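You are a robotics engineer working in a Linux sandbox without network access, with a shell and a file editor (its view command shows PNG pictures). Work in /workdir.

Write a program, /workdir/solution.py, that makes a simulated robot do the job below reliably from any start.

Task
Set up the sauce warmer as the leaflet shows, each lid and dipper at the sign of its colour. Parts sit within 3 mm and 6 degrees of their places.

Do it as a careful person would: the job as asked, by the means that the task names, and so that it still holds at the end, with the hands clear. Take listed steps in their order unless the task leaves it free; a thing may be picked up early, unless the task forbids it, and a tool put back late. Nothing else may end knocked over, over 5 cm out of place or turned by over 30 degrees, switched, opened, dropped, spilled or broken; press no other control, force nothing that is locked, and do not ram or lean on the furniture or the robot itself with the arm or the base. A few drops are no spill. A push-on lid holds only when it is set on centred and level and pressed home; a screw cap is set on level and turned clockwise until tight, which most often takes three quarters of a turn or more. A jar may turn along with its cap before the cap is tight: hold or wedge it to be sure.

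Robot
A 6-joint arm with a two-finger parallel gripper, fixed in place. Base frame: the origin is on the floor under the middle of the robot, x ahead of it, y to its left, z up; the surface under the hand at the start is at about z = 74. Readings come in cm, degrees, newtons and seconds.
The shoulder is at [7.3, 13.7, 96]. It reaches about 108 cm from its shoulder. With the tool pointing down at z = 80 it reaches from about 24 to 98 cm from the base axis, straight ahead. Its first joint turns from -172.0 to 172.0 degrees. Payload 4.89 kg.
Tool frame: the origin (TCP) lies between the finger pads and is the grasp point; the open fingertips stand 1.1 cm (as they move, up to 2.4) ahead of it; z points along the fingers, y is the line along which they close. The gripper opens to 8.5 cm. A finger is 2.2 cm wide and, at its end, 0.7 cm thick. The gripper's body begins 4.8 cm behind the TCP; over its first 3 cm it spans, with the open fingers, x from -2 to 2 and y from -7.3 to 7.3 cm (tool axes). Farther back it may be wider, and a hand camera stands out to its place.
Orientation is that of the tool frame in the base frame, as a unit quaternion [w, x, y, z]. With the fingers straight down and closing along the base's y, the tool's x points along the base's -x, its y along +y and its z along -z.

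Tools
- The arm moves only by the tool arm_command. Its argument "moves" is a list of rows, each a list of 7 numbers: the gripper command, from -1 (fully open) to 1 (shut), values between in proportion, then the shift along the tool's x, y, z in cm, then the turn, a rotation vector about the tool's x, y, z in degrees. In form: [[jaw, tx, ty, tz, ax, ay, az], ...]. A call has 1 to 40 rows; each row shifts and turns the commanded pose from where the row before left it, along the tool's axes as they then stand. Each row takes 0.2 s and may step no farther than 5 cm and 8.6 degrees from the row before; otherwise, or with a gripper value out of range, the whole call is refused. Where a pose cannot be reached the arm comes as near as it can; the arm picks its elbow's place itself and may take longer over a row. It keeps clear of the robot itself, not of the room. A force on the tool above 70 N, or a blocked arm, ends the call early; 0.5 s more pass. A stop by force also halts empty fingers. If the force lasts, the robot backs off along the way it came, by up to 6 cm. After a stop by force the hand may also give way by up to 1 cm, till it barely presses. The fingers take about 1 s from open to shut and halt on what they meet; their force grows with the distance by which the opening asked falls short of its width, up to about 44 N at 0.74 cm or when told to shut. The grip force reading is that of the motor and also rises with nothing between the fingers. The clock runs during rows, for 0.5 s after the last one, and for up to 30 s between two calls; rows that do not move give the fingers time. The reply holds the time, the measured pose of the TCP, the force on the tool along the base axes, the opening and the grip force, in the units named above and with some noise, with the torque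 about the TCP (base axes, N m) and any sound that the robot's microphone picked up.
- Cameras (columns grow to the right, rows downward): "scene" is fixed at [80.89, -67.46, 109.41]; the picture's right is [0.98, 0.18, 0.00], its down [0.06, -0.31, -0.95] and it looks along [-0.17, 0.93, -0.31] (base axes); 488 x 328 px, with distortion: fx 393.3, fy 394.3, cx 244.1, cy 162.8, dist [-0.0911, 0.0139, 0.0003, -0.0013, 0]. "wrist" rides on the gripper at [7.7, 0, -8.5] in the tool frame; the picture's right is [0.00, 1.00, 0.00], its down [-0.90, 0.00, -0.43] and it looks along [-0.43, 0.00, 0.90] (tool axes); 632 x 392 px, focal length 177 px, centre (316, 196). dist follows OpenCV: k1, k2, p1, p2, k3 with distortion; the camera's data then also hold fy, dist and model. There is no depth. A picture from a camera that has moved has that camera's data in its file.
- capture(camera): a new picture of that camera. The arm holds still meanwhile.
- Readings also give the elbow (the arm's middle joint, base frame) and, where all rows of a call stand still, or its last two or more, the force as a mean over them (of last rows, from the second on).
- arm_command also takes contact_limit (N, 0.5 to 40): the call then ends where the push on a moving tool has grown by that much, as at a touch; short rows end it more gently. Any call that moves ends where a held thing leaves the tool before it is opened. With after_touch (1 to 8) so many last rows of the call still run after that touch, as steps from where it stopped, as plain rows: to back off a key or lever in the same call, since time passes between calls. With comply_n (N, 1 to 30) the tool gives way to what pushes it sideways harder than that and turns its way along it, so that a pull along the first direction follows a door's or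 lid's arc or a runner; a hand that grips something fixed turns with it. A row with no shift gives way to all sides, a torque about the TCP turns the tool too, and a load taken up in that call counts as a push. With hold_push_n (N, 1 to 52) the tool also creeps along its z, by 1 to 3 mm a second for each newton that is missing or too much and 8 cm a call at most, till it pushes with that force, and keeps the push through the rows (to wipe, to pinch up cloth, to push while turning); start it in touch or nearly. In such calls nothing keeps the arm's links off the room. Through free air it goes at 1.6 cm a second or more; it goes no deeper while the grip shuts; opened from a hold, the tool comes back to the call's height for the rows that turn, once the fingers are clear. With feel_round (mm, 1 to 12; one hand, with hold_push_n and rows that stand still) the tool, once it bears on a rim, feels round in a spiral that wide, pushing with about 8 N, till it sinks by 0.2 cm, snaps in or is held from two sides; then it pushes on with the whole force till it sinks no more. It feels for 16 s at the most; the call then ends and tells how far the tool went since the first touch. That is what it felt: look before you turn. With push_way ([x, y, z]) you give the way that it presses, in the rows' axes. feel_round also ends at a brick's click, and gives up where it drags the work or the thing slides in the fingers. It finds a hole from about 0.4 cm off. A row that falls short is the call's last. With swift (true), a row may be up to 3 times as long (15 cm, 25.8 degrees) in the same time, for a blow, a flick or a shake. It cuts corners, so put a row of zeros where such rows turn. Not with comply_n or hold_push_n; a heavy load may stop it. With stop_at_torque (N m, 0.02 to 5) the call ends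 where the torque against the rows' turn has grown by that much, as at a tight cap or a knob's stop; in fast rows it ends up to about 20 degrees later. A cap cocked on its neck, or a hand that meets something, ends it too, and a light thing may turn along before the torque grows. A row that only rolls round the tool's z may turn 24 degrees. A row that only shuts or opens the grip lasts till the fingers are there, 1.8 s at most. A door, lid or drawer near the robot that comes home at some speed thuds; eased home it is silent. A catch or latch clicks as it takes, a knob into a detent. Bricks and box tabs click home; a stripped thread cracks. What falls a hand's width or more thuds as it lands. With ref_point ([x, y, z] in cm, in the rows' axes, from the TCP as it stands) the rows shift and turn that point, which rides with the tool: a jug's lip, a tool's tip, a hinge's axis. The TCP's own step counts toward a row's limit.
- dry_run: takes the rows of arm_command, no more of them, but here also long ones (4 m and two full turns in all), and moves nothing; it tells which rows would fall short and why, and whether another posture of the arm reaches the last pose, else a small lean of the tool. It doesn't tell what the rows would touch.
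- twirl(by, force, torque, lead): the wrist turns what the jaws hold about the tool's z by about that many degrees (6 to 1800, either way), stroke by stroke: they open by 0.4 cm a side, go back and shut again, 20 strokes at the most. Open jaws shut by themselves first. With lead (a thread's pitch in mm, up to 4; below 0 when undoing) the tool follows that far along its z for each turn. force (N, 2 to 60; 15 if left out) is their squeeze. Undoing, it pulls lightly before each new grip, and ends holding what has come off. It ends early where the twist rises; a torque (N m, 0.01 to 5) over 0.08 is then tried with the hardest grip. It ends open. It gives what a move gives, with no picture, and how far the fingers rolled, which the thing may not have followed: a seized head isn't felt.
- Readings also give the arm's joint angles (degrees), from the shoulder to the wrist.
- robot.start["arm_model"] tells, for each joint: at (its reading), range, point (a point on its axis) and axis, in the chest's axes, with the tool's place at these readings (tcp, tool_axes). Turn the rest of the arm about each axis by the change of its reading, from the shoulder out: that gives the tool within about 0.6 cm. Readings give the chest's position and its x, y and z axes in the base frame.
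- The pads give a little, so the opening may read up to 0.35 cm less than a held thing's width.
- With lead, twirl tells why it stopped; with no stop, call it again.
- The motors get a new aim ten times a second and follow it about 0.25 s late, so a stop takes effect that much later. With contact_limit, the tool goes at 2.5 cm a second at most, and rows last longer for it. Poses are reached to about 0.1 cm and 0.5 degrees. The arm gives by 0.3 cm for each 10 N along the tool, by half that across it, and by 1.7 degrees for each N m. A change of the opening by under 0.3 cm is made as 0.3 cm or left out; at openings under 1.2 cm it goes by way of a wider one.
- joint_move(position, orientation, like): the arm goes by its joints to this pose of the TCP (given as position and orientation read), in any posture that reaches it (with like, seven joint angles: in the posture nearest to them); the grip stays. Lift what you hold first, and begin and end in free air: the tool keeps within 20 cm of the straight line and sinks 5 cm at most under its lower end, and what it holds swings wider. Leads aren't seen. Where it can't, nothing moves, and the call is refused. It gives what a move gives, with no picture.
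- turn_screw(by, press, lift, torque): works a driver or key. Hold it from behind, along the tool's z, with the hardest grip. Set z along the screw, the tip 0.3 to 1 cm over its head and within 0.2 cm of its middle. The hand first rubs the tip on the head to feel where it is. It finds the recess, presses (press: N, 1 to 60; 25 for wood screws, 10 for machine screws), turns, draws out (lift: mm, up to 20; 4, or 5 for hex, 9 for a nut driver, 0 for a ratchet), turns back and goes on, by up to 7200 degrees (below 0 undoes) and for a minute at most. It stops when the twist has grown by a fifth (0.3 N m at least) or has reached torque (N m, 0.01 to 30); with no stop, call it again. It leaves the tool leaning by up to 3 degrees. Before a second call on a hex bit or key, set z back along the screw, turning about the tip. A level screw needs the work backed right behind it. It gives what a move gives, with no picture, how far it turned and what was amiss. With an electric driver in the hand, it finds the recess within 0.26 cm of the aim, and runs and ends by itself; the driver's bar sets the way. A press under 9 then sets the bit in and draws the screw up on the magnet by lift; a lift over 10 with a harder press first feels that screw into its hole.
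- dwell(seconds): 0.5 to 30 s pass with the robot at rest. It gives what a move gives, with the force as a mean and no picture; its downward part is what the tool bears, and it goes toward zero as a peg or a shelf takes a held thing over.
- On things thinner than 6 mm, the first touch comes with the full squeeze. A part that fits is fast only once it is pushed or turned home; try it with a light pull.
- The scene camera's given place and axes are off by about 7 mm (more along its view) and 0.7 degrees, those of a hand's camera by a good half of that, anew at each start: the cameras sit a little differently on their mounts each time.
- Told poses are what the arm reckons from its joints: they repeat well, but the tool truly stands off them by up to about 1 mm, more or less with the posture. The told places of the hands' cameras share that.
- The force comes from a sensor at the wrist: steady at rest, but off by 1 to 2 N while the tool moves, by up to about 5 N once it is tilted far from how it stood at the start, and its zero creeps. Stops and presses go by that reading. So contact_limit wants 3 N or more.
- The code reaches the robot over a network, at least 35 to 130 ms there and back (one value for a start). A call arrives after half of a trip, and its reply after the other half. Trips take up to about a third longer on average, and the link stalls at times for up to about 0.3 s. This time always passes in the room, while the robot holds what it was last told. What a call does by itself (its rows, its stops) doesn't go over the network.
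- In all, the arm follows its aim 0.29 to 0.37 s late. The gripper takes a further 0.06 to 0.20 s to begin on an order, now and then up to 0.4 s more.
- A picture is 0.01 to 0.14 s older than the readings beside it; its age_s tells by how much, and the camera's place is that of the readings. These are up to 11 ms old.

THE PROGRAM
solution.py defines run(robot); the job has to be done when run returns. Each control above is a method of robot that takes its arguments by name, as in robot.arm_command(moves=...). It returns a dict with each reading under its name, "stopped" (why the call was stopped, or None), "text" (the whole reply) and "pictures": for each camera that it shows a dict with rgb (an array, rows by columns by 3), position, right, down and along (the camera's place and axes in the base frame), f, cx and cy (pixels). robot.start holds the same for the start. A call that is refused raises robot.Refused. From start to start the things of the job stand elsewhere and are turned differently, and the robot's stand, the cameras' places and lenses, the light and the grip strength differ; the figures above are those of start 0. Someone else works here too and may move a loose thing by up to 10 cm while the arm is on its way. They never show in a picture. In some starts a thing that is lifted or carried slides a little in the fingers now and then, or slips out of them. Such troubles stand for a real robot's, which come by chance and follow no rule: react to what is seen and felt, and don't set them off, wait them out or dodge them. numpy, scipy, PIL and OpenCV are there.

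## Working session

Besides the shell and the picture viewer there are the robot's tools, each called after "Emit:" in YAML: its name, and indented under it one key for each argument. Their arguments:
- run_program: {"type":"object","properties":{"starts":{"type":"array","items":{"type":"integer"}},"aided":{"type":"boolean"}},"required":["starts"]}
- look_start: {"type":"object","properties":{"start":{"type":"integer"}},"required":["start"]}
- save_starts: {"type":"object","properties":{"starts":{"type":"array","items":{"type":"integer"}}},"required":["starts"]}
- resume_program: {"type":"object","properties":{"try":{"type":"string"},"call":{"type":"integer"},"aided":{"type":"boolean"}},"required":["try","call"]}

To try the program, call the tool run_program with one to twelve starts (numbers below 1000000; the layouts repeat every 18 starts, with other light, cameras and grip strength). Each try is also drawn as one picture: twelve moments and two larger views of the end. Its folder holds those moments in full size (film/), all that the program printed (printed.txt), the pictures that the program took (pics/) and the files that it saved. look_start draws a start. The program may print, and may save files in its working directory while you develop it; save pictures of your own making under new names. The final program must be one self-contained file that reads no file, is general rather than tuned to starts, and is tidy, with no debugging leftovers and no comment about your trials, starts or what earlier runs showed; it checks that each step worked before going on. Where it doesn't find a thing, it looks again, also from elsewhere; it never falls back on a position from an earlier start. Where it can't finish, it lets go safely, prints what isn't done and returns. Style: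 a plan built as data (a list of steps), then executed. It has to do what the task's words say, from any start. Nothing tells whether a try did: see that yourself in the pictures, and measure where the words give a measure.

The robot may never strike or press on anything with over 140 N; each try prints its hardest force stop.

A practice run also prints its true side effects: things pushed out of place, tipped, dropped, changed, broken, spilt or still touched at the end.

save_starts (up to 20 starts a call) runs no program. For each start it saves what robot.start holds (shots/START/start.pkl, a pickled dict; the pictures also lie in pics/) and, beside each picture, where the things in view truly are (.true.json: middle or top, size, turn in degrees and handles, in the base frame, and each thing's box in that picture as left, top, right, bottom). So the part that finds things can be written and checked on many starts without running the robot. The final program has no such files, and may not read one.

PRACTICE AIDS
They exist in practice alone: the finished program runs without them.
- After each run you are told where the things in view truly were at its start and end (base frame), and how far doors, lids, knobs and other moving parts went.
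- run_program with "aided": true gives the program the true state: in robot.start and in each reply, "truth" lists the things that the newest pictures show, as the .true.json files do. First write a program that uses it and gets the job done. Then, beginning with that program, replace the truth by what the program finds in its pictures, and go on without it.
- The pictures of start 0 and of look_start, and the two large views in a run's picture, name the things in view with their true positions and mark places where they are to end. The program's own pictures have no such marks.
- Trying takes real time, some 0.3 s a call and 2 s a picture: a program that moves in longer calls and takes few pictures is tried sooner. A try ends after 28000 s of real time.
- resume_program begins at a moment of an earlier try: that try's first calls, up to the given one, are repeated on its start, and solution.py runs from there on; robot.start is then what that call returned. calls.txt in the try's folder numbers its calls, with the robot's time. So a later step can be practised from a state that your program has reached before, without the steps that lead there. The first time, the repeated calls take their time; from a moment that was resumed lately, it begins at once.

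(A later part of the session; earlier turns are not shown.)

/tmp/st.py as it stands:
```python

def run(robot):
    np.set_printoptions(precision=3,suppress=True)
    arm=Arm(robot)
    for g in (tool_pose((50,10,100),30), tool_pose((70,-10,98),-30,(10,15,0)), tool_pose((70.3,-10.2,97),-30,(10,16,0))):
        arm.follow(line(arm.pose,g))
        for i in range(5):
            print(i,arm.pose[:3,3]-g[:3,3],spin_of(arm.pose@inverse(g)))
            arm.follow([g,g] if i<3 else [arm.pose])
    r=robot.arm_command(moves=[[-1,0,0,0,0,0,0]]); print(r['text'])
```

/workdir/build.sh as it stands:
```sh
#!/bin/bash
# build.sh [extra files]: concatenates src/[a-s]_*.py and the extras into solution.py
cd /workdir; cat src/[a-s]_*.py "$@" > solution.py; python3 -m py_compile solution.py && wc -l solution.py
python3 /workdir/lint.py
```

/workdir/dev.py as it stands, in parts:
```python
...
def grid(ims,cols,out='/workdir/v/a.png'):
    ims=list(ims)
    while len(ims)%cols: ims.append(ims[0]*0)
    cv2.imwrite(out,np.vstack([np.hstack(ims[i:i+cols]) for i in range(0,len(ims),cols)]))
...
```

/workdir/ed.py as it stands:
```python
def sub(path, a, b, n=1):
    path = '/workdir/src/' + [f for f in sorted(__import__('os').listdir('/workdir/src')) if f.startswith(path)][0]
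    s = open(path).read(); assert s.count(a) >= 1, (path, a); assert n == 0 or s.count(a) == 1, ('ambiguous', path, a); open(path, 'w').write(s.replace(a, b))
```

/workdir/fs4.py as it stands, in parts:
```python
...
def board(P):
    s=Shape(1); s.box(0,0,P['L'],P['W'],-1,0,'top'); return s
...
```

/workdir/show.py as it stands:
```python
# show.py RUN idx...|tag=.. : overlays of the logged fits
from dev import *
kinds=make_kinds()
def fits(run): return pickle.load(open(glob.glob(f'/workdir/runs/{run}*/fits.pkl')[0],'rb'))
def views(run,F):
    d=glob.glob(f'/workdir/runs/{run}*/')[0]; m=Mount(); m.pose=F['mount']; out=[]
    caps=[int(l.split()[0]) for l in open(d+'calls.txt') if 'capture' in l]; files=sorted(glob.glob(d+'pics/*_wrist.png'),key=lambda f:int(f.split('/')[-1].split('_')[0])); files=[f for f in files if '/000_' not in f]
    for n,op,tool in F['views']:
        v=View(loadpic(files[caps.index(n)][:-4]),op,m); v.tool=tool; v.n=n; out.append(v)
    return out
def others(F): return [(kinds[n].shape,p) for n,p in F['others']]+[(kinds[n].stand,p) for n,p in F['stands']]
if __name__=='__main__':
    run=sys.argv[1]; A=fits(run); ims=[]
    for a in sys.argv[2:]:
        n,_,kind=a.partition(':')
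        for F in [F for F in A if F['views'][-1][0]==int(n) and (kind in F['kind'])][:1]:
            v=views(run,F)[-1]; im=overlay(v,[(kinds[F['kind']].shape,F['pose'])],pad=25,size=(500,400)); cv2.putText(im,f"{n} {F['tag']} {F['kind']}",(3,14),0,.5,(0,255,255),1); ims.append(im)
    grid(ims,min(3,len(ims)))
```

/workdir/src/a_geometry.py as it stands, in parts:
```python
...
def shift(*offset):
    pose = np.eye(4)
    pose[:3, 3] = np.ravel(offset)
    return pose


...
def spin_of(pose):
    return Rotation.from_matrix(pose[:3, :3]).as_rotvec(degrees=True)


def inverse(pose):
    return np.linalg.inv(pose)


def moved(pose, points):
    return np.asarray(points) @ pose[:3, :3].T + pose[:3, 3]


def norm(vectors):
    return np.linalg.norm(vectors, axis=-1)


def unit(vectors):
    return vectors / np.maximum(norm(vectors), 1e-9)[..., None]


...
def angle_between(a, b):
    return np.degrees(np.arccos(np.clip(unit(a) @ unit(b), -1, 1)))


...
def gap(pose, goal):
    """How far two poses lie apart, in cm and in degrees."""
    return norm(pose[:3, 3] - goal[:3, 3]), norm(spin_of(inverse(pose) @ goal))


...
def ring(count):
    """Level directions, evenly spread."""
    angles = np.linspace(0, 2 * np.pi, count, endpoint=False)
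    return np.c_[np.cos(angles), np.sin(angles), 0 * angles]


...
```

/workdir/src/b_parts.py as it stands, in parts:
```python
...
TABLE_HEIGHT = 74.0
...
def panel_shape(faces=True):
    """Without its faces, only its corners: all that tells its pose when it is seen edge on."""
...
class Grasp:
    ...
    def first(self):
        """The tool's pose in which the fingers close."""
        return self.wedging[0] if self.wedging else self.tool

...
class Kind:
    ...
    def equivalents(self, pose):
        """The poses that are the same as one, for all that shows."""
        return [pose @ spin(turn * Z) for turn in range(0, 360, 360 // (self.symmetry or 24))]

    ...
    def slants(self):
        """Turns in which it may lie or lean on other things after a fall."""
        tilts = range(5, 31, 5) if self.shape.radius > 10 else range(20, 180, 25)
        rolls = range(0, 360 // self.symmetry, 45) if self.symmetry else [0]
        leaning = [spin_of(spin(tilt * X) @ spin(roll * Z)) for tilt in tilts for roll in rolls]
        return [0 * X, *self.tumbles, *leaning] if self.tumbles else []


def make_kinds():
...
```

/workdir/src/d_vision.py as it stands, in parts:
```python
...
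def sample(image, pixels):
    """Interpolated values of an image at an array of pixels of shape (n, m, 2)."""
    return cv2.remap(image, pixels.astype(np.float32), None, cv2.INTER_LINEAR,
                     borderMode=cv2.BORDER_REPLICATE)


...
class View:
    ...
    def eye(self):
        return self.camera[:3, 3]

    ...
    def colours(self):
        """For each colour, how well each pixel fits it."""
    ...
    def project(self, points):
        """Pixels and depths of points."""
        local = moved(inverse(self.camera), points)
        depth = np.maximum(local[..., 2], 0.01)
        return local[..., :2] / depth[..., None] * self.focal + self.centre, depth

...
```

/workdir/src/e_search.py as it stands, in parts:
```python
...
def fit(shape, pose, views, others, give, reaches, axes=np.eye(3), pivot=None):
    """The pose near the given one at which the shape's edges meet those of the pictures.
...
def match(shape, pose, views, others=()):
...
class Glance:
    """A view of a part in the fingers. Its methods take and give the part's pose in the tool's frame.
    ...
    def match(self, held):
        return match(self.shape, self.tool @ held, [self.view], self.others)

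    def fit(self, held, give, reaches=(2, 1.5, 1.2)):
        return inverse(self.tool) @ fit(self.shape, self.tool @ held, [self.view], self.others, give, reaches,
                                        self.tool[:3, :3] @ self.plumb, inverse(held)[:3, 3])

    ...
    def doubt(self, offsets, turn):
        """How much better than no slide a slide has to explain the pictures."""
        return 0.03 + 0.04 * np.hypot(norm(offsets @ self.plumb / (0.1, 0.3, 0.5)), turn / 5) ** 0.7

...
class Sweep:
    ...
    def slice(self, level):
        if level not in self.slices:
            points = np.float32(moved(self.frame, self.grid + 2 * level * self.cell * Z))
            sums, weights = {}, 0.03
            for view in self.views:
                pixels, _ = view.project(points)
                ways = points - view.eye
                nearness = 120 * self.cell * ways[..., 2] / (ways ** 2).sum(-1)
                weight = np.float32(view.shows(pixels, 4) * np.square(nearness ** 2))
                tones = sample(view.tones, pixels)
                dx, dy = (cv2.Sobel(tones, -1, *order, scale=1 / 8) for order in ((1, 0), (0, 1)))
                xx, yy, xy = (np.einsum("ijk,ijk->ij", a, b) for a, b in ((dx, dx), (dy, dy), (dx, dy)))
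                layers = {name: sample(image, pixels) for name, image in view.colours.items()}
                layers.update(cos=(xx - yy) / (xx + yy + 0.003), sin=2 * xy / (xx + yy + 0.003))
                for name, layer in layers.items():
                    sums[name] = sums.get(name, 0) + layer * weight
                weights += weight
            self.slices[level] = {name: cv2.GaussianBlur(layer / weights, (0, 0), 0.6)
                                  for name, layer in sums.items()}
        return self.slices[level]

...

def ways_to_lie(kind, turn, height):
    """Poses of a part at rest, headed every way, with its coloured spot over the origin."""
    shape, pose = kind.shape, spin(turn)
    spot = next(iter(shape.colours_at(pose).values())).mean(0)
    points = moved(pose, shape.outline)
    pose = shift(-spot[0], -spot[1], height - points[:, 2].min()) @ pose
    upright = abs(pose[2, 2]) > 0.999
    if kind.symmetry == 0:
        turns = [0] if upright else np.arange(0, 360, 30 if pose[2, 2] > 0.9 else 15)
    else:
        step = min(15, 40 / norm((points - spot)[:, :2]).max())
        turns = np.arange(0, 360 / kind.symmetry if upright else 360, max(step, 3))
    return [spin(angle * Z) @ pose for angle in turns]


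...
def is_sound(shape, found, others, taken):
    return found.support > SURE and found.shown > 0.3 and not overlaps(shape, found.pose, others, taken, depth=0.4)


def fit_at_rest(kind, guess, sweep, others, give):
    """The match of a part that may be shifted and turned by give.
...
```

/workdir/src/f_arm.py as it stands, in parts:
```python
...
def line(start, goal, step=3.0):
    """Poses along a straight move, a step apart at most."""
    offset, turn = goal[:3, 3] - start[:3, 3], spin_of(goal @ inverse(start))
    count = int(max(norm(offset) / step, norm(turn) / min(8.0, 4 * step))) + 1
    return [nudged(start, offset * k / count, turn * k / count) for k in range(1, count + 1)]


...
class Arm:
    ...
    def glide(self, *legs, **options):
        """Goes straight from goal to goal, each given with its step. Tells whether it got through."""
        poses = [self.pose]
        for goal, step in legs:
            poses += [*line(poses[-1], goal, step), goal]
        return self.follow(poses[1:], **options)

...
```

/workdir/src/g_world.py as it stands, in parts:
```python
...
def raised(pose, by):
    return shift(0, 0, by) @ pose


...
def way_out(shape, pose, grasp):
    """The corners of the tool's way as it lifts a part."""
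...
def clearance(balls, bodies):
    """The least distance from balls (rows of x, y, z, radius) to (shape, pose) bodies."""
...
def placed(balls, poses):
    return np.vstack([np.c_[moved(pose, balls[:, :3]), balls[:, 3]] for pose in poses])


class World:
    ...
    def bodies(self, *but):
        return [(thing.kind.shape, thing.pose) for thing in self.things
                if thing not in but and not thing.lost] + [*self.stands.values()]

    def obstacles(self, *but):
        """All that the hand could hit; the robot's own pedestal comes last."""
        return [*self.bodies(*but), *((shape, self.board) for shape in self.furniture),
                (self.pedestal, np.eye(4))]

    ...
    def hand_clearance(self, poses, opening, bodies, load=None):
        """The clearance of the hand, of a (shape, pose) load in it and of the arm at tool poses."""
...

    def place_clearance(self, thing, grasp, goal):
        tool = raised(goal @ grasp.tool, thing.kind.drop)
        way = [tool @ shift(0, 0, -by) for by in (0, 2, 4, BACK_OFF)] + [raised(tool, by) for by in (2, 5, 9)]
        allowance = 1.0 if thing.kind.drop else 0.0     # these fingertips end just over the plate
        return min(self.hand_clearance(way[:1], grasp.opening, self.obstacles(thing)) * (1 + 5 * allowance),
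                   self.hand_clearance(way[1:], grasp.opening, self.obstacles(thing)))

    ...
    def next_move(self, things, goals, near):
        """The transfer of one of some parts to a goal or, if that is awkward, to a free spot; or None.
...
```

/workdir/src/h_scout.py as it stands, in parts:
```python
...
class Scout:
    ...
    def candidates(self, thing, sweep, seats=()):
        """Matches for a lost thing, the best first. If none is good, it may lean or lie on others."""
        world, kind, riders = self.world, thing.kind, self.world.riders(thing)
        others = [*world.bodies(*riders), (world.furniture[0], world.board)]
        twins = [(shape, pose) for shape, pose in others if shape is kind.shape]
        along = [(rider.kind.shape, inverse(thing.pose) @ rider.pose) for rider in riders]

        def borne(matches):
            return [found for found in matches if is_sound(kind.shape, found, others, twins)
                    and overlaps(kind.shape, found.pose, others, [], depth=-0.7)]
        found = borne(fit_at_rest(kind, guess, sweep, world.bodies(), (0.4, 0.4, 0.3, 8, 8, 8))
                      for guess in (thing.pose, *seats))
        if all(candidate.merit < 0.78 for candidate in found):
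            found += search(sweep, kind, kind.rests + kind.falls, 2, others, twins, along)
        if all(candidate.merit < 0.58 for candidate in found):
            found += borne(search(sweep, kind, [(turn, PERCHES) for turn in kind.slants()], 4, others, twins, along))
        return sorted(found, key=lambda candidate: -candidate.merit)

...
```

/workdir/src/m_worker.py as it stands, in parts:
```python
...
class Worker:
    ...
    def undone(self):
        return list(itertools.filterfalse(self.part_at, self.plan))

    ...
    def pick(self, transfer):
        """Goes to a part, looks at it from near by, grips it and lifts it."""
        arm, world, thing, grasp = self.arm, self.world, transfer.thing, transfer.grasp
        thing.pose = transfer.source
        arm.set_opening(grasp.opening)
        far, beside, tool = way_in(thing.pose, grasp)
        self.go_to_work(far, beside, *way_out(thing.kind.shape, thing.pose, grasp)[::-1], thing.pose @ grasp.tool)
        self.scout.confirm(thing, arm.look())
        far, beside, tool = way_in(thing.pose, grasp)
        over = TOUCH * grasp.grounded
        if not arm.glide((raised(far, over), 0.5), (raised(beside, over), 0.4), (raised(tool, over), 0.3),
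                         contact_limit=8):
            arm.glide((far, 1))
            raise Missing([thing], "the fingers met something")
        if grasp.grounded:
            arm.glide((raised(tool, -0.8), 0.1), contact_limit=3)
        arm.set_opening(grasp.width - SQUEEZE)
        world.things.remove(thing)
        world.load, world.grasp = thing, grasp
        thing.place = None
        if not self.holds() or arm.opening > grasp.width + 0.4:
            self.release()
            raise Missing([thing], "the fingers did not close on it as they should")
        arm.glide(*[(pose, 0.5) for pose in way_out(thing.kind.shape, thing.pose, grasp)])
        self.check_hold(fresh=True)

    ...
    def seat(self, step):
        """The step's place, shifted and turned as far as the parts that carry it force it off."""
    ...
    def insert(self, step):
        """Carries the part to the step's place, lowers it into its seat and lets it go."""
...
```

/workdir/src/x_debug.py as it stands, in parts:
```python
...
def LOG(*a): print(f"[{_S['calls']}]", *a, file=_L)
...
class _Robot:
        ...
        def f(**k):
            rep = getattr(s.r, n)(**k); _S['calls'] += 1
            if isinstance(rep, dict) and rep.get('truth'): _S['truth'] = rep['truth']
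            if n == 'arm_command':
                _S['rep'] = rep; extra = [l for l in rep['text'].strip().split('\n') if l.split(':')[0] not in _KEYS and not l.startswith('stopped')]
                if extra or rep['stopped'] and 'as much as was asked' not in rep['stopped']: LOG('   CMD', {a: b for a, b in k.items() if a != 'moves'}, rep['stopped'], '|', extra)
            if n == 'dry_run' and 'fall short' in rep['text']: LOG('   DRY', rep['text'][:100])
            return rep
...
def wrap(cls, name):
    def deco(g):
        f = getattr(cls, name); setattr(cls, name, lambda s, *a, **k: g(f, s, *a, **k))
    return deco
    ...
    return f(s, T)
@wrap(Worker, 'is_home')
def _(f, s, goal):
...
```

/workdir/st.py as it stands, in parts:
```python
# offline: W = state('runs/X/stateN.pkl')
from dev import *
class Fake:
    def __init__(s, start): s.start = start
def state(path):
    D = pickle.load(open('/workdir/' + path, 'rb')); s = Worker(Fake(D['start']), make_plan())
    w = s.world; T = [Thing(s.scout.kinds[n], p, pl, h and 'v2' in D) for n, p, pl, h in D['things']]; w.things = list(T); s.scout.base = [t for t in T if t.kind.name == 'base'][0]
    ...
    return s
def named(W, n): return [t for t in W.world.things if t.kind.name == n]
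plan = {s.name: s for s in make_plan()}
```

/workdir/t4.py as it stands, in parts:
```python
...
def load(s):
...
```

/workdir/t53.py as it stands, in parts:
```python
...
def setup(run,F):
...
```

View /workdir/v/a.png

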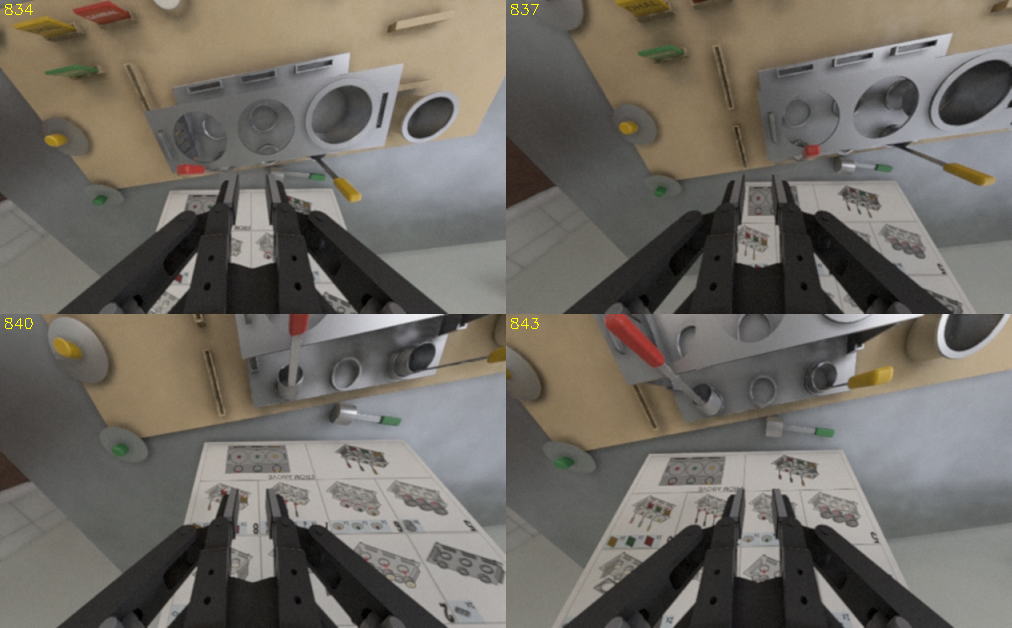

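```bash
cd /workdir; cat > e5.py <<'EOF'
from ed import sub
sub('d_', '''    return cv2.remap(image, pixels.astype(np.float32), None, cv2.INTER_LINEAR,
                     borderMode=cv2.BORDER_REPLICATE)
''', '''    if not pixels.size:
        return np.zeros(pixels.shape[:2] + image.shape[2:])
    return cv2.remap(image, pixels.astype(np.float32), None, cv2.INTER_LINEAR,
                     borderMode=cv2.BORDER_REPLICATE)


def grain(tones):
    """The way across a picture's edges, as cosine and sine of twice its angle; both are 0 off the edges."""
    dx, dy = (cv2.Sobel(tones, -1, *order, scale=1 / 8) for order in ((1, 0), (0, 1)))
    xx, yy, xy = (np.einsum("ijk,ijk->ij", a, b) for a, b in ((dx, dx), (dy, dy), (dx, dy)))
    return (xx - yy) / (xx + yy + 0.003), 2 * xy / (xx + yy + 0.003)
''')
sub('e_', '''                tones = sample(view.tones, pixels)
                dx, dy = (cv2.Sobel(tones, -1, *order, scale=1 / 8) for order in ((1, 0), (0, 1)))
                xx, yy, xy = (np.einsum("ijk,ijk->ij", a, b) for a, b in ((dx, dx), (dy, dy), (dx, dy)))
                layers = {name: sample(image, pixels) for name, image in view.colours.items()}
                layers.update(cos=(xx - yy) / (xx + yy + 0.003), sin=2 * xy / (xx + yy + 0.003))
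''', '''                layers = {name: sample(image, pixels) for name, image in view.colours.items()}
                layers["cos"], layers["sin"] = grain(sample(view.tones, pixels))
''')
sub('e_', '''

def ways_to_lie(kind, turn, height):''', '''
    def spots(self, colour):
        """The middles of the lumps of a colour, the largest first."""
        levels = np.arange(-3, round(10 / self.cell))
        volume = np.array([self.slice(level)[colour] for level in levels])
        lumps, count = ndimage.label(volume > np.maximum(0.4, 0.85 * ndimage.maximum_filter(volume, (7, 15, 15))))
        sizes = ndimage.sum(volume ** 3, lumps, np.arange(1, count + 1))
        return [moved(self.frame, self.grid[0, 0] + self.cell * np.array([column, row, 2 * (levels[0] + level)]))
                for level, row, column in ndimage.center_of_mass(volume, lumps, np.argsort(-sizes) + 1)]


def poses_about(shape, spot, views, floor, count=10):
    """The likeliest poses, turned any way, of a shape whose dyed solid lies at a spot over a floor."""
    centre, some = shape.dyed[2].mean(0), slice(None, None, len(shape.points) // 70 + 1)
    arms, tangents = shape.points[some] - centre, shape.tangents[some]
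    step = 40 / norm(arms).max()
    turns = Rotation.from_euler("ZXZ", [
        (yaw, tilt, roll - yaw) for tilt in np.arange(step / 2, 180, step) for roll in range(0, 360, 30)
        for yaw in np.arange(0, 360, step / np.sin(np.radians(tilt)))], degrees=True).as_matrix()
    turns = turns[(turns[:, 2] @ arms.T).min(1) + spot[2] > floor - 1]
    scores = np.zeros(len(turns))
    for view in sorted(views, key=lambda view: norm(view.eye - spot))[:5]:
        cos, sin = (cv2.GaussianBlur(layer * (view.free > 3), (0, 0), 1.2) for layer in grain(view.tones))
        for start in range(0, len(turns), 2000):
            pixels, ahead = (view.project(spot + points @ turns[start:start + 2000].swapaxes(1, 2))[0]
                             for points in (arms, arms + 0.05 * tangents))
            x, y = np.moveaxis(unit(ahead - pixels), -1, 0)
            scores[start:start + 2000] += (sample(cos, pixels) * (y * y - x * x) - sample(sin, pixels) * 2 * x * y).sum(1)
    poses = []
    for _ in range(count if len(turns) else 0):
        poses.append(shift(spot))
        poses[-1][:3, :3] = turns[scores.argmax()]
        scores[norm(norm((turns - turns[scores.argmax()]) @ arms[::8].T @ np.eye(len(arms[::8])))) < 0] = 0
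        apart = norm(((turns - poses[-1][:3, :3]) @ arms[::8].T).swapaxes(1, 2)).max(1)
        scores[apart < 1.5] = -np.inf
    return [pose @ shift(-centre) for pose in poses]


def ways_to_lie(kind, turn, height):''')
sub('e_', "        scores[norm(norm((turns - turns[scores.argmax()]) @ arms[::8].T @ np.eye(len(arms[::8])))) < 0] = 0\n", "")
EOF
python3 e5.py; cat > t59.py <<'EOF'
# t59.py RUN:call...: the search about coloured spots
from t53 import *
for a in sys.argv[1:]:
    run,n=a.split(':')
    for F in [F for F in show.fits(run) if F['tag']=='cand' and F['views'][-1][0]==int(n)][:1]:
        W,t,sw=setup(run,F); w=W.world; sh=t.kind.shape; B=inverse(w.board); t0=time.time(); S=sw.spots(sh.dyed[0]); others=[*w.bodies(),(w.furniture[0],w.board)]
        print(a,F['kind'],len(S),[(moved(B,s).round(1),round(clearance(np.array([[*s,0]]),w.bodies()),1)) for s in S[:4]],f'{time.time()-t0:.0f}s')
        for s in [s for s in S if clearance(np.array([[*s,0]]),w.bodies())>.2][:2]:
            t0=time.time(); G=poses_about(sh,s,sw.views,w.board[2,3]-1); t1=time.time(); R=[fit_at_rest(t.kind,g,sw,w.bodies(),(.5,.5,.7,8,8,15)) for g in G]
            print(f'   {t1-t0:.0f}s {time.time()-t1:.0f}s',[f"{x.support:.2f}{'+' if is_sound(sh,x,others,[]) else '-'}" for x in R]); x=max(R,key=lambda x:x.merit); print('   ',f"{x.support:.2f} s{x.shown:.1f} {moved(B@x.pose,sh.middle).round(1)} t{angle_between(x.pose[:3,2],Z):.0f} spot {moved(B@x.pose,sh.dyed[2].mean(0)).round(1)}",flush=True)
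EOF
grep -h "cands" runs/042_start7/log.txt | awk '{print $1}' | tr '\n' ' '; echo; timeout 550 python3 t59.py 042_start7:843 042_start7:614 042_start7:718 042_start7:889 042_start7:1012 042_start7:1117
```

```text
[103] [112] [222] [231] [282] [294] [303] [312] [324] [336] [345] [370] [379] [407] [419] [431] [443] [468] [477] [505] [519] [528] [537] [548] [557] [566] [580] [589] [614] [623] [651] [663] [672] [684] [693] [718] [727] [755] [767] [776] [788] [797] [809] [818] [843] [855] [867] [892] [898] [926] [938] [947] [956] [968] [977] [989] [1012] [1021] [1049] [1058] [1067] [1081] [1092] [1117] [1126] [1154] [1167] [1176] [1185] [1198] [1207] 
042_start7:843 red dipper 49 [(array([14.9, -9.2,  9.3]), 3.0), (array([10.3,  8.1, 13.5]), 3.0), (array([ 7.2, 10.5, 18.5]), 3.0), (array([ 9.2, -4.9, 18.1]), 3.0)] 2s
   3s 1s ['0.27-', '0.00-', '0.00-', '0.19-', '0.00-', '0.12-', '0.22-', '0.00-', '0.00-', '0.07-']
    0.27 s0.7 [13.6 -5.9 13. ] t149 spot [14.9 -9.3  9.2]
   3s 2s ['0.48+', '0.51+', '0.38+', '0.38+', '0.25-', '0.28-', '0.21-', '0.30-', '0.22-', '0.30-']
    0.51 s1.7 [9.6 9.9 8.5] t33 spot [10.2  8.3 13.5]
042_start7:614 yellow dipper 34 [(array([-9. , 14.3, 14. ]), 3.0), (array([-7.7, 17.6, 18.6]), 3.0), (array([-12.2,  13.2,  18.6]), 3.0), (array([13.1,  7.5, 18.6]), 3.0)] 2s
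   3s 3s ['0.50+', '0.48+', '0.29-', '0.26-', '0.33-', '0.33-', '0.31-', '0.17-', '0.35+', '0.24-']
    0.50 s1.6 [-8.7 12.9  8.7] t0 spot [-9.  14.3 13.8]
   3s 2s ['0.03-', '0.09-', '0.00-', '0.05-', '0.09-', '0.03-', '0.07-', '0.10-', '0.01-', '0.06-']
    0.10 s1.5 [-7.7 17.7 13.3] t14 spot [-7.8 17.6 18.5]
042_start7:718 green dipper 52 [(array([19.8,  1.4, 11.2]), 3.0), (array([-11.2,  22.1,   0. ]), 3.0), (array([-11.6,  21.1,   9.5]), 3.0), (array([11.7,  9.1, 19.1]), 3.0)] 2s
   3s 1s ['0.31-', '0.17-', '0.22-', '0.23-', '0.23-', '0.16-', '0.26-', '0.17-', '0.07-', '0.19-']
    0.31 s0.2 [23.5 -2.1  9.5] t60 spot [20.2  1.6 11.1]
   1s 2s ['0.68+', '0.58+', '0.68+', '0.41+', '0.58+', '0.54-', '0.42-', '0.44-', '0.67+', '0.38+']
    0.68 s2.2 [-6.2 20.7  0.8] t89 spot [-11.1  22.1  -0.5]
042_start7:1012 green sign 16 [(array([-7.6, 17. , 11.6]), np.float64(2.2)), (array([-0.3, -0.9,  3. ]), np.float64(-0.0)), (array([ 4.5, -2.4, 13.7]), 3.0), (array([ 2. , -1.1,  2.5]), np.float64(0.0))] 2s
   0s 1s ['0.00-', '0.01-', '0.00-', '0.00-', '0.00-', '0.02-', '0.00-', '0.00-', '0.00-', '0.00-']
    0.02 s1.4 [-7.7 17.  11.3] t118 spot [-7.7 17.  11.3]
   0s 1s ['0.00-', '0.03-', '0.00-', '0.00-', '0.00-', '0.00-', '0.00-', '0.00-', '0.00-', '0.00-']
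    0.03 s1.7 [ 4.6 -2.5 13.7] t92 spot [ 4.6 -2.5 13.7]
042_start7:1117 red sign 43 [(array([21.6, -0.9,  2.2]), np.float64(0.7)), (array([18.6, -2.1, 13.2]), 3.0), (array([10.7,  8.4, 14.8]), 3.0), (array([17.6,  5.7, 16.6]), 3.0)] 2s
   0s 1s ['0.54+', '0.55+', '0.56+', '0.58+', '0.48+', '0.42+', '0.42+', '0.45+', '0.43+', '0.46+']
    0.58 s1.8 [21.9 -1.   1.7] t58 spot [21.9 -1.   1.7]
   0s 1s ['0.00-', '0.00-', '0.00-', '0.01-', '0.00-', '0.00-', '0.00-', '0.00-', '0.00-', '0.00-']
    0.01 s2.0 [18.7 -2.2 13.2] t136 spot [18.7 -2.2 13.2]
```

```bash
cd /workdir; cat > e5.py <<'EOF'
from ed import sub
import re
p='/workdir/src/e_search.py'; s=open(p).read()
a=s.index('    def spots(self, colour):'); b=s.index('def ways_to_lie(')
s=s[:a]+'''    def spots(self, colour):
        """The points at which several views agree on seeing a colour, the surest first."""
        ballots = [np.float32((view.free > 0) * (1.5 * view.colours[colour] - 0.5)) for view in self.views]
        points = [moved(self.frame, self.grid + z * Z) for z in np.arange(-1.5, 20, 2 * self.cell)]
        votes = ndimage.gaussian_filter([sum(sample(ballot, view.project(level)[0])
                                             for ballot, view in zip(ballots, self.views)) for level in points], 1)
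        lumps, count = ndimage.label(votes > np.maximum(1.1, 0.8 * ndimage.maximum_filter(votes, (7, 15, 15))))
        order = np.argsort(-ndimage.maximum(votes, lumps, np.arange(1, count + 1))) + 1 if count else []
        return [moved(self.frame, self.grid[0, 0] + (0, 0, -1.5) + self.cell * np.array([column, row, 2 * level]))
                for level, row, column in ndimage.center_of_mass(votes, lumps, order)]


def poses_about(shape, spot, views, count=8):
    """The likeliest poses, turned any way, of a shape whose dyed solid lies at a spot."""
    centre, some = shape.dyed[2].mean(0), slice(None, None, len(shape.points) // 70 + 1)
    arms, tangents = shape.points[some] - centre, shape.tangents[some]
    step = 40 / norm(arms).max()
    turns = Rotation.from_euler("ZXZ", [
        (yaw, tilt, roll - yaw) for tilt in np.arange(step / 2, 180, step) for roll in range(0, 360, 30)
        for yaw in np.arange(0, 360, step / np.sin(np.radians(tilt)))], degrees=True).as_matrix()
    scores = np.where((turns[:, 2] @ arms.T).min(1) + spot[2] > TABLE_HEIGHT - 1, 0, -np.inf)
    for view in sorted(views, key=lambda view: norm(view.eye - spot))[:5]:
        cos, sin = (cv2.GaussianBlur(layer * (view.free > 3), (0, 0), 1.2) for layer in grain(view.tones))
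        for batch in np.array_split(np.flatnonzero(np.isfinite(scores)), 30):
            pixels, ahead = (view.project(spot + points @ turns[batch].swapaxes(1, 2))[0]
                             for points in (arms, arms + 0.05 * tangents))
            x, y = np.moveaxis(unit(ahead - pixels), -1, 0)
            scores[batch] += (sample(cos, pixels) * (y * y - x * x) - sample(sin, pixels) * 2 * x * y).sum(1)
    for _ in range(count):
        pose = shift(spot)
        pose[:3, :3] = turns[scores.argmax()]
        scores[norm(arms[::8] @ (turns - pose[:3, :3]).swapaxes(1, 2)).max(1) < 1.5] = -np.inf
        yield pose @ shift(-centre)


'''+s[b:]
open(p,'w').write(s)
sub('b_', '''        """Turns in which it may lie or lean on other things after a fall."""''', '''        """Turns in which it may lie or lean on other things after a fall, unless they are too many to try."""''')
sub('b_', "*leaning] if self.tumbles else []", "*leaning] if self.tumbles and self.symmetry != 1 else []")
sub('h_', '''        if all(candidate.merit < 0.58 for candidate in found):
''', '''        if all(candidate.merit < 0.7 for candidate in found) and kind.shape.dyed:
            spots = [spot for spot in sweep.spots(kind.shape.dyed[0])
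                     if clearance(np.array([[*spot, 0]]), world.bodies()) > 0.15]
            found += borne(fit_at_rest(kind, guess, sweep, world.bodies(), (0.5, 0.5, 0.7, 8, 8, 15))
                           for spot in spots[:3] for guess in poses_about(kind.shape, spot, sweep.views))
        if all(candidate.merit < 0.58 for candidate in found):
''')
EOF
python3 e5.py; sed -i 's/G=poses_about(sh,s,sw.views,w.board\[2,3\]-1)/G=list(poses_about(sh,s,sw.views))/; s/w.bodies())>.2\]\[:2\]/w.bodies())>.15][:1]/' t59.py; timeout 550 python3 t59.py 042_start7:843 042_start7:855 042_start7:867 042_start7:614 042_start7:718 042_start7:892 042_start7:1012 042_start7:1117 | sed 's/array//g; s/np.float64//g'
```

```text
042_start7:843 red dipper 2 [(([10.1,  8.7, 12.5]), (2.3)), (([10.4,  7.6, 14.7]), 3.0)] 1s
   3s 1s ['0.40-', '0.41-', '0.33-', '0.33-', '0.33+', '0.36-', '0.23-', '0.24-']
    0.41 s1.7 [ 9.5 10.3  7.7] t33 spot [10.1  8.8 12.7]
042_start7:855 red dipper 3 [(([10.2,  8.3, 13.3]), 3.0), (([ 20.2, -12.8,   1.9]), (0.0)), (([ 43.5, -16.9,   0.9]), (-0.2))] 2s
   3s 2s ['0.51+', '0.52+', '0.39+', '0.40+', '0.25-', '0.29-', '0.22-', '0.24-']
    0.52 s3.1 [9.6 9.9 8.4] t33 spot [10.2  8.3 13.4]
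042_start7:867 red dipper 3 [(([10.2,  8.3, 13.3]), 3.0), (([ 19.7, -12.6,   3.1]), (-0.2)), (([ 42.7, -16.7,   2. ]), (-0.9))] 6s
   3s 4s ['0.49+', '0.52+', '0.38+', '0.39+', '0.26-', '0.29-', '0.25-', '0.26-']
    0.52 s4.3 [9.6 9.9 8.5] t33 spot [10.2  8.3 13.4]
042_start7:614 yellow dipper 1 [(([-9. , 14.4, 13.9]), 3.0)] 1s
   2s 2s ['0.50+', '0.48+', '0.29-', '0.24-', '0.34-', '0.32-', '0.31-', '0.35+']
    0.50 s1.6 [-8.7 12.9  8.7] t0 spot [-9.  14.3 13.8]
042_start7:718 green dipper 2 [(([-10.7,  22.1,  -0.5]), 3.0), (([23.8, -3.7,  6.3]), 3.0)] 1s
   1s 1s ['0.69+', '0.68+', '0.40-', '0.26-', '0.20-', '0.41-', '0.33-', '0.55-']
    0.69 s2.2 [-6.2 20.7  0.8] t89 spot [-11.   22.1  -0.5]
042_start7:892 yellow sign 2 [(([40.9,  2.9,  2. ]), (-0.9)), (([ 27.9, -12.6,   3.2]), (2.0))] 1s
   0s 1s ['0.60+', '0.61+', '0.53+', '0.48+', '0.36+', '0.54+', '0.33-', '0.37+']
    0.61 s1.8 [ 27.8 -12.5   2.7] t162 spot [ 27.8 -12.5   2.7]
042_start7:1012 green sign 1 [(([-9.1, 18.6,  4. ]), 3.0)] 1s
   0s 1s ['0.08-', '0.02-', '0.09-', '0.04-', '0.02-', '0.05-', '0.03-', '0.03-']
    0.09 s1.5 [-9.2 19.1  3.5] t160 spot [-9.2 19.1  3.5]
042_start7:1117 red sign 2 [(([21.9, -1.1,  1.2]), (0.5)), (([10.4,  8.1, 13.5]), 3.0)] 1s
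   0s 1s ['0.63+', '0.62+', '0.39-', '0.54+', '0.56+', '0.56-', '0.56-', '0.32-']
    0.63 s1.7 [21.4 -1.   1.9] t132 spot [21.4 -1.   1.9]
```

```bash
cd /workdir; cat > e5.py <<'EOF'
from ed import sub
sub('g_', '''    def place_clearance(self, thing, grasp, goal):''', '''    def way_up(self, start, pose):
        """The tool's way as it lifts its load from a pose; from under other things, it first draws it aside."""
        shape, bodies = self.load.kind.shape, self.bodies()
        way, balls = way_out(shape, pose, self.grasp), np.insert(moved(pose, shape.outline), 3, 0, axis=1)

        def headroom(offset):
            return min(0.6, clearance(placed(balls, [shift(offset + z * Z) for z in np.arange(2.5, 14, 0.5)]), bodies))

        def room(offset):
            tools = [*line(raised(start, 1), shift(offset + Z) @ start, 1), *(shift(offset) @ tool for tool in way)]
            return min(headroom(offset), 0.1 + self.hand_clearance(tools, self.grasp.width, bodies + [self.robot],
                                                                   self.carried)) - 0.03 * norm(offset)
        if headroom(0 * X) < 0.4 and not self.grasp.wedging:
            offset = max((far * side for far in (1.5, 3, 5, 8) for side in ring(12)), key=room)
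            if room(offset) > headroom(0 * X):
                return [raised(start, 1), shift(offset + Z) @ start, *(shift(offset) @ tool for tool in way)]
        return way

    def place_clearance(self, thing, grasp, goal):''')
sub('g_', "bodies + [self.robot]", "self.obstacles()")
sub('m_', "arm.glide(*[(pose, 0.5) for pose in way_out(thing.kind.shape, thing.pose, grasp)])", "arm.glide(*[(pose, 0.5) for pose in world.way_up(thing.pose @ grasp.first, thing.pose)])")
sub('x_', "@wrap(Worker, 'is_home')", '''@wrap(World, 'way_up')
def _(f, s, start, pose):
    r = f(s, start, pose)
    if len(r) != len(way_out(s.load.kind.shape, pose, s.grasp)): LOG('  SIDESTEP', (r[1] - r[0])[:3, 3] @ s.board[:3, :3])
    return r
@wrap(Worker, 'is_home')''')
EOF
python3 e5.py; cat > t60.py <<'EOF'
# t60.py STATE KIND: the way up for the most tilted loose part of a kind
from st import *
W=state(sys.argv[1]); w=W.world; t=min((t for t in named(W,sys.argv[2]) if t.place is None),key=lambda t:t.pose[2,2]); B=inverse(w.board)
step=[s for s in W.undone() if s.kind==t.kind.name][0]; T=w.next_move([t],t.kind.equivalents(W.seat(step)),W.arm.pose)
w.things.remove(t); w.load,w.grasp=t,T.grasp; t0=time.time(); R=w.way_up(T.source@T.grasp.first,T.source); print(moved(B,t.middle),[(p-T.source@T.grasp.first)[:3,3]@w.board[:3,:3] for p in R],time.time()-t0)
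EOF
python3 t60.py runs/042_start7/state250.pkl pot; python3 t60.py runs/041_start10/state170.pkl panel;  python3 t60.py runs/041_start2/state233.pkl panel
for r in runs/03[3-9]* runs/04*; do awk -v r=${r#runs/} '/pick at/{p=($0~/panel/)} p&&/SLID|home|no slide/{s=s" "$0} /SITS panel/&&p{ if(s~/SLID/) print r,s,$0; s=""; p=0}' $r/log.txt 2>/dev/null; done | sed -e 's/  */ /g' -e 's/w0.4[0-9] //g; s/c1.0 s0.[0-9] //g; s/stopped/!/g; s/-0\. /0 /g; s/\b0\. /0 /g; s/\b0\.\([0-9]\)/.\1/g; s/\[[0-9]*\] //g' | cut -c1-330
```

```text
[-18.27   6.18   4.27] [array([ 0., -0.,  1.]), array([-1.45,  0.36,  1.  ]), array([-1.45,  0.36,  2.  ]), array([-1.45,  0.36,  4.  ])] 0.6955816745758057
[-17.25   9.71   2.6 ] [array([0., 0., 2.]), array([0.01, 0.  , 4.  ])] 0.8590259552001953
[15.66  7.02  2.96] [array([0., 0., 2.]), array([0., 0., 4.])] 0.002475261688232422
033_start19 home False [ .03 -.12 1.96] ! SLID e0.40 [-.06 0 -.21] [0 -.9 0 ] home True [ .05 -.08 .44] ! home True [ .05 -.08 .44] ! SITS panel True [-.01 .04 0 ] [-.3 -.1 -1. ] 
033_start19 SLID e0.28 [ .89 0 .14] [ 0 5.6 0 ] SLID e0.27 [-.86 0 -.25] [ 0 -5.6 0 ] home True [.05 0 .24] ! SITS panel True [ .03 .03 -.01] [0 -.4 -.3] 
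033_start34 SLID e0.41 [-.05 0 .17] [0 .3 0 ] home True [ .09 -.05 .01] ! SITS panel True [.06 .02 0 ] [-.1 .6 -.6] 
035_start21 no slide after all SLID e0.10 [ .03 .04 -1.49] [ 0 0 -0.] home True [-.05 0 -.06] ! SITS panel True [.01 .01 0 ] [-.1 .8 0 ] 
035_start34 home False [ .05 -.05 1.85] ! home False [ .04 -.02 1.83] ! no slide after all SLID e0.35 [ .03 -.03 -1.16] [-.1 .1 0 ] home False [ .16 -.03 1.16] no stop home True [.05 .04 .04] ! home True [.05 .04 .04] ! SITS panel True [ .05 -.03 0 ] [ .2 .4 -.4] 
040_start8 SLID e0.26 [ .46 0 -.35] [0 2.3 0 ] no slide after all home False [-.01 .04 2.32] ! home False [.02 .08 2.33] ! SLID e0.53 [-1.47 0 0 ] [ 0 -10.6 0 ] home False [.06 1.46 2.9 ] no stop home False [-.06 .01 1.86] ! home True [-.04 .05 .09] no stop SITS panel True [ 0 -.01 0 ] [ 0 .3 -1.5] 
041_start10 SLID w4.00 e0.77 [ .25 0 -.48] [.5 2. .8] no slide after all SLID e0.29 [.05 0 .07] [0 -.1 0 ] home True [-.01 -.01 -.05] ! SITS panel True [ .03 -.04 0 ] [ .3 -.2 .2] 
041_start2 SLID w4.00 e0.63 [-.23 -.01 -.62] [-.1 .3 .1] home True [0 .03 .06] ! SITS panel True [-.06 -.01 0 ] [ .1 -.2 .3] 
041_start2 SLID e0.37 [.01 0 .9 ] [0 .3 0 ] SITS panel True [ .01 -.02 0 ] [0 0 .1] 
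042_start7 home False [.04 .07 .93] ! SLID e0.22 [ .22 0 -.18] [0 1.1 0 ] SLID e0.26 [ .34 0 -.2 ] [ 0 .7 0 ] home False [-.01 -.02 2.53] ! SLID e0.20 [-.77 0 -.05] [ 0 -4.7 0 ] home False [ .16 -.84 3.21] no stop home False [.06 .09 2.21] ! home True [.04 .32 .25] ! SITS panel True [ 0 .06 0 ] [-.3 0 .4] 
```

```bash
cd /workdir; cat > t61.py <<'EOF'
# gains of the panel slides that were taken
from st import *
import show
K=make_kinds(); prof=panel_shape(faces=False)
for d in sorted(glob.glob('runs/03[3-9]*')+glob.glob('runs/04*')):
    run=d[5:]
    try: A=show.fits(run)
    except Exception: continue
    if 'resum' in run: continue
    for F in A:
        if F['tag']=='hold' and F['kind']=='panel' and gap(F['before'],F['pose'])[0]>.16 and F['views'][0][1]<1:
            n,op,tool=F['views'][0]; F['views']=[(n-2,op,raised(tool,-1.5)),(n,op,tool)]
            try: V=show.views(run,F)
            except Exception: continue
            G=[Glance(prof,v,v.tool,show.others(F)) for v in V]; held=inverse(tool)@F['before']; slid=inverse(tool)@F['pose']; sl=slid@inverse(held)
            still=np.mean([g.match(g.fit(held,(0.02,0.02,0.04,0.3,0.4,0.3),[1.2])).edges for g in G]); m=[g.match(slid).edges for g in G]
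            print(run,n,sl[:3,3].round(2),spin_of(sl)[1].round(1),f'still {still:.2f} slid {m[0]:.2f} {m[1]:.2f} gain {np.mean(m)-still:.2f} doubt {G[0].doubt(sl[:3,3],norm(spin_of(sl))):.2f}')
EOF
python3 t61.py
```

```text
035_start21 135 [ 0.03  0.04 -1.49] 0.0 still 0.01 slid 0.06 0.10 gain 0.07 doubt 0.12
035_start34 131 [ 0.02 -0.05 -1.16] 0.1 still 0.11 slid 0.01 0.35 gain 0.07 doubt 0.10
040_start8 396 [ 0.1   0.   -0.34] 2.3 still 0.17 slid 0.25 0.26 gain 0.09 doubt 0.08
040_start8 416 [0.12 0.   0.06] -10.6 still 0.12 slid 0.05 0.53 gain 0.17 doubt 0.10
041_start2 188 [-0.03  0.    0.9 ] 0.3 still 0.00 slid 0.36 0.37 gain 0.37 doubt 0.09
042_start7 149 [ 0.06 -0.   -0.22] 1.1 still 0.08 slid 0.16 0.22 gain 0.11 doubt 0.05
042_start7 153 [ 0.24 -0.   -0.22] 0.7 still 0.16 slid 0.27 0.26 gain 0.10 doubt 0.09
042_start7 161 [-0.09  0.    0.1 ] -4.7 still 0.07 slid 0.04 0.20 gain 0.05 doubt 0.07
```

```bash
cd /workdir; cat > e5.py <<'EOF'
from ed import sub
sub('x_', "                for t in s.world.things: t.lost = False\n", """                if 'any more' in str(tr): s.world.things[:] = [t for t in s.world.things if not t.lost]; _S['gone'] = _S.get('gone', 0) + 1
                if _S.get('gone', 0) > 1: raise KeyboardInterrupt
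                for t in s.world.things: t.lost = False
""")
sub('x_', "        return [st for st in f(s) if st.name not in bad and", "        return [st for st in f(s) if st.name not in bad and any(t.kind.name == st.kind and t.place is None for t in s.world.things + [s.world.load] * bool(s.world.load)) + (not s.world.things) and")
EOF
python3 e5.py; ./build.sh src/x_debug.py; cat t22.py | head -12; timeout 500 python3 t22.py 12 2>&1 | cut -c1-200 | tail -5
```

```text
2357 solution.py
long lines: []
from st import *
from t4 import load, errors
for s in map(int,sys.argv[1:]):
    start=pickle.load(open(f'shots/{s}/start.pkl','rb')); W=Worker(Fake(start),make_plan()); w=W.world; sc=W.scout
    B,P,V=load(s); S=V['survey']+V['cal'][1::2]; t00=time.time(); w.board=B; w.furniture=[table_shape()]; sc.base=Thing(sc.kinds['base'],P); w.things=[sc.base]
    missing=collections.Counter(st.kind for st in W.plan)+collections.Counter(['leaflet'])
    sweep=Sweep(S,B,(-56,-22),(56,38)); coarse=Sweep(S+V['high'],B,(-50,10),(50,70),.5); line=''
    for name,kind in sc.kinds.items():
        if missing[name]:
            n=sc.note(coarse if name=='leaflet' else sweep,kind,missing[name]); missing[name]-=n
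            for t in w.things[len(w.things)-n:]:
                m=match(kind.shape,t.pose,S,w.bodies(t)); e=errors(s,name,kind,t.pose,B) if name!='leaflet' else (0,'')
12 38s []  |yellow dipper 0.42 [-0.05  0.03  0.24] t0/0 y-4
```

Emit:
run_program:
  starts: [12,15]
  aided: true

```text
start 12: the program ran to its end; ended at 2247 s after 942 calls; force stops 0; side effects: none; picture: runs/043_start12/film.png
truly, at the start (base frame, cm): warmer base middle [57.3, 34.9, 77.0], turned -44.0 degrees; warming candle middle [33.5, 23.5, 75.7], turned -166.0 degrees; sauce pot middle [15.9, 48.5, 77.6], turned 70.0 degrees; yellow knob lid middle [80.5, 3.2, 76.6], turned -44.0 degrees; yellow dipper middle [81.2, 22.7, 82.0], turned 58.0 degrees; yellow dhal sign middle [64.8, 1.1, 77.2], turned -44.0 degrees; warming candle middle [36.8, 33.2, 76.1], turned 112.0 degrees; sauce pot middle [24.9, 57.3, 77.6], turned -44.0 degrees; green knob lid middle [90.4, 9.1, 76.6], turned -49.0 degrees; green dipper middle [72.9, 9.4, 82.0], turned -44.0 degrees; green chutney sign middle [68.6, 5.0, 77.2], turned -44.0 degrees; warming candle middle [50.3, 9.4, 76.1], turned 43.0 degrees; sauce pot middle [33.0, 67.3, 77.6], turned 62.0 degrees; red knob lid middle [71.4, -7.9, 76.6], turned -99.0 degrees; red dipper middle [77.9, 14.6, 82.0], turned -44.0 degrees; red sambal sign middle [58.3, 7.4, 77.2], turned -44.0 degrees
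truly, at the end (base frame, cm): warmer base middle [57.3, 34.9, 77.0], turned -44.0 degrees; warming candle middle [33.5, 23.5, 75.7], turned -166.0 degrees; sauce pot middle [15.9, 48.5, 77.6], turned 70.0 degrees; yellow knob lid middle [80.5, 3.2, 76.6], turned -44.0 degrees; yellow dipper middle [55.5, 45.9, 83.8], turned -44.0 degrees; yellow dhal sign middle [64.8, 1.1, 77.2], turned -44.0 degrees; warming candle middle [36.8, 33.2, 76.1], turned 112.0 degrees; sauce pot middle [24.9, 57.3, 77.6], turned -44.0 degrees; green knob lid middle [90.4, 9.1, 76.6], turned -49.0 degrees; green dipper middle [60.8, 44.4, 77.2], turned 114.0 degrees; green chutney sign middle [68.6, 5.0, 77.2], turned -44.0 degrees; warming candle middle [50.3, 9.4, 76.1], turned 43.0 degrees; sauce pot middle [33.0, 67.3, 77.6], turned 62.0 degrees; red knob lid middle [71.4, -7.9, 76.6], turned -99.0 degrees; red dipper middle [47.7, 20.4, 76.6], turned 74.0 degrees; red sambal sign middle [58.3, 7.4, 77.2], turned -44.0 degrees
right panel: the arm was stopped on its way: test drop
right panel: no grasp is clear
right panel: no grasp is clear
yellow dipper: the arm was stopped on its way: test drop
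yellow dipper: there is no clear route
yellow dipper: as it is held, it cannot be put down there
green dipper: the arm was stopped on its way: test drop
green dipper: it did not stay as it was put down
red dipper: the arm was stopped on its way: test drop
red dipper: it did not stay as it was put down
red dipper: there is no clear route
red dipper: as it is held, it cannot be put down there
not done: red dipper, yellow sign, green sign, red sign

start 15: the program ran to its end; ended at 2702 s after 1352 calls; force stops 0; side effects: cw lid0 was dropped, not set down; cw dipper2 was dropped, not set down; cw pot1 was dropped, not set down; cw dipper0 was dropped, not set down; picture: runs/043_start15/film.png
truly, at the start (base frame, cm): warmer base middle [57.2, 21.7, 77.0], turned -44.0 degrees; warming candle middle [34.4, 14.5, 76.1], turned 137.0 degrees; sauce pot middle [13.0, 38.0, 77.6], turned -94.0 degrees; yellow knob lid middle [80.4, -10.0, 76.6], turned -44.0 degrees; yellow dipper middle [82.8, 6.5, 82.0], turned -44.0 degrees; yellow dhal sign middle [64.6, -12.1, 77.2], turned -44.0 degrees; warming candle middle [35.5, 23.2, 76.1], turned -147.0 degrees; sauce pot middle [20.1, 48.8, 77.3], turned 43.0 degrees; green knob lid middle [91.7, 1.6, 76.6], turned -134.0 degrees; green dipper middle [72.8, -3.8, 82.0], turned -44.0 degrees; green chutney sign middle [68.5, -8.2, 77.2], turned -44.0 degrees; warming candle middle [47.9, 6.6, 76.1], turned -51.0 degrees; sauce pot middle [30.1, 55.6, 77.6], turned 55.0 degrees; red knob lid middle [72.3, -18.3, 76.6], turned -44.0 degrees; red dipper middle [77.8, 1.4, 82.0], turned -44.0 degrees; red sambal sign middle [58.2, -5.8, 77.2], turned -44.0 degrees
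truly, at the end (base frame, cm): warmer base middle [57.1, 21.7, 77.0], turned -44.0 degrees; warming candle middle [34.4, 14.5, 76.1], turned 137.0 degrees; sauce pot middle [56.5, 21.0, 83.0], turned -119.0 degrees; yellow knob lid middle [50.0, 27.3, 86.6], turned -12.0 degrees; yellow dipper middle [55.3, 32.8, 83.8], turned -44.0 degrees; yellow dhal sign middle [46.3, 23.7, 77.9], turned 136.0 degrees; warming candle middle [35.5, 23.2, 76.1], turned -147.0 degrees; sauce pot middle [62.8, 14.9, 83.0], turned -31.0 degrees; green knob lid middle [56.5, 21.1, 86.6], turned -114.0 degrees; green dipper middle [61.8, 26.4, 83.8], turned -45.0 degrees; green chutney sign middle [51.7, 16.2, 79.0], turned -44.0 degrees; warming candle middle [47.9, 6.6, 76.1], turned -51.0 degrees; sauce pot middle [50.0, 27.3, 83.0], turned 27.0 degrees; red knob lid middle [62.8, 14.9, 86.6], turned -70.0 degrees; red dipper middle [68.3, 20.1, 83.8], turned -44.0 degrees; red sambal sign middle [58.2, 9.7, 79.6], turned -45.0 degrees
left pot: the arm was stopped on its way: test drop
middle pot: the arm was stopped on its way: test drop
right pot: the arm was stopped on its way: test drop
yellow lid: the arm was stopped on its way: test drop
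green lid: the arm was stopped on its way: test drop
red lid: the arm was stopped on its way: test drop
yellow dipper: the arm was stopped on its way: test drop
green dipper: the arm was stopped on its way: test drop
red dipper: the arm was stopped on its way: test drop
red dipper: it slipped out of the fingers
yellow sign: the arm was stopped on its way: test drop
yellow sign: no grasp is clear
yellow sign: no grasp is clear
green sign: the arm was stopped on its way: test drop
red sign: the arm was stopped on its way: test drop
red sign: not where it was: red sign
the warmer is set up
```

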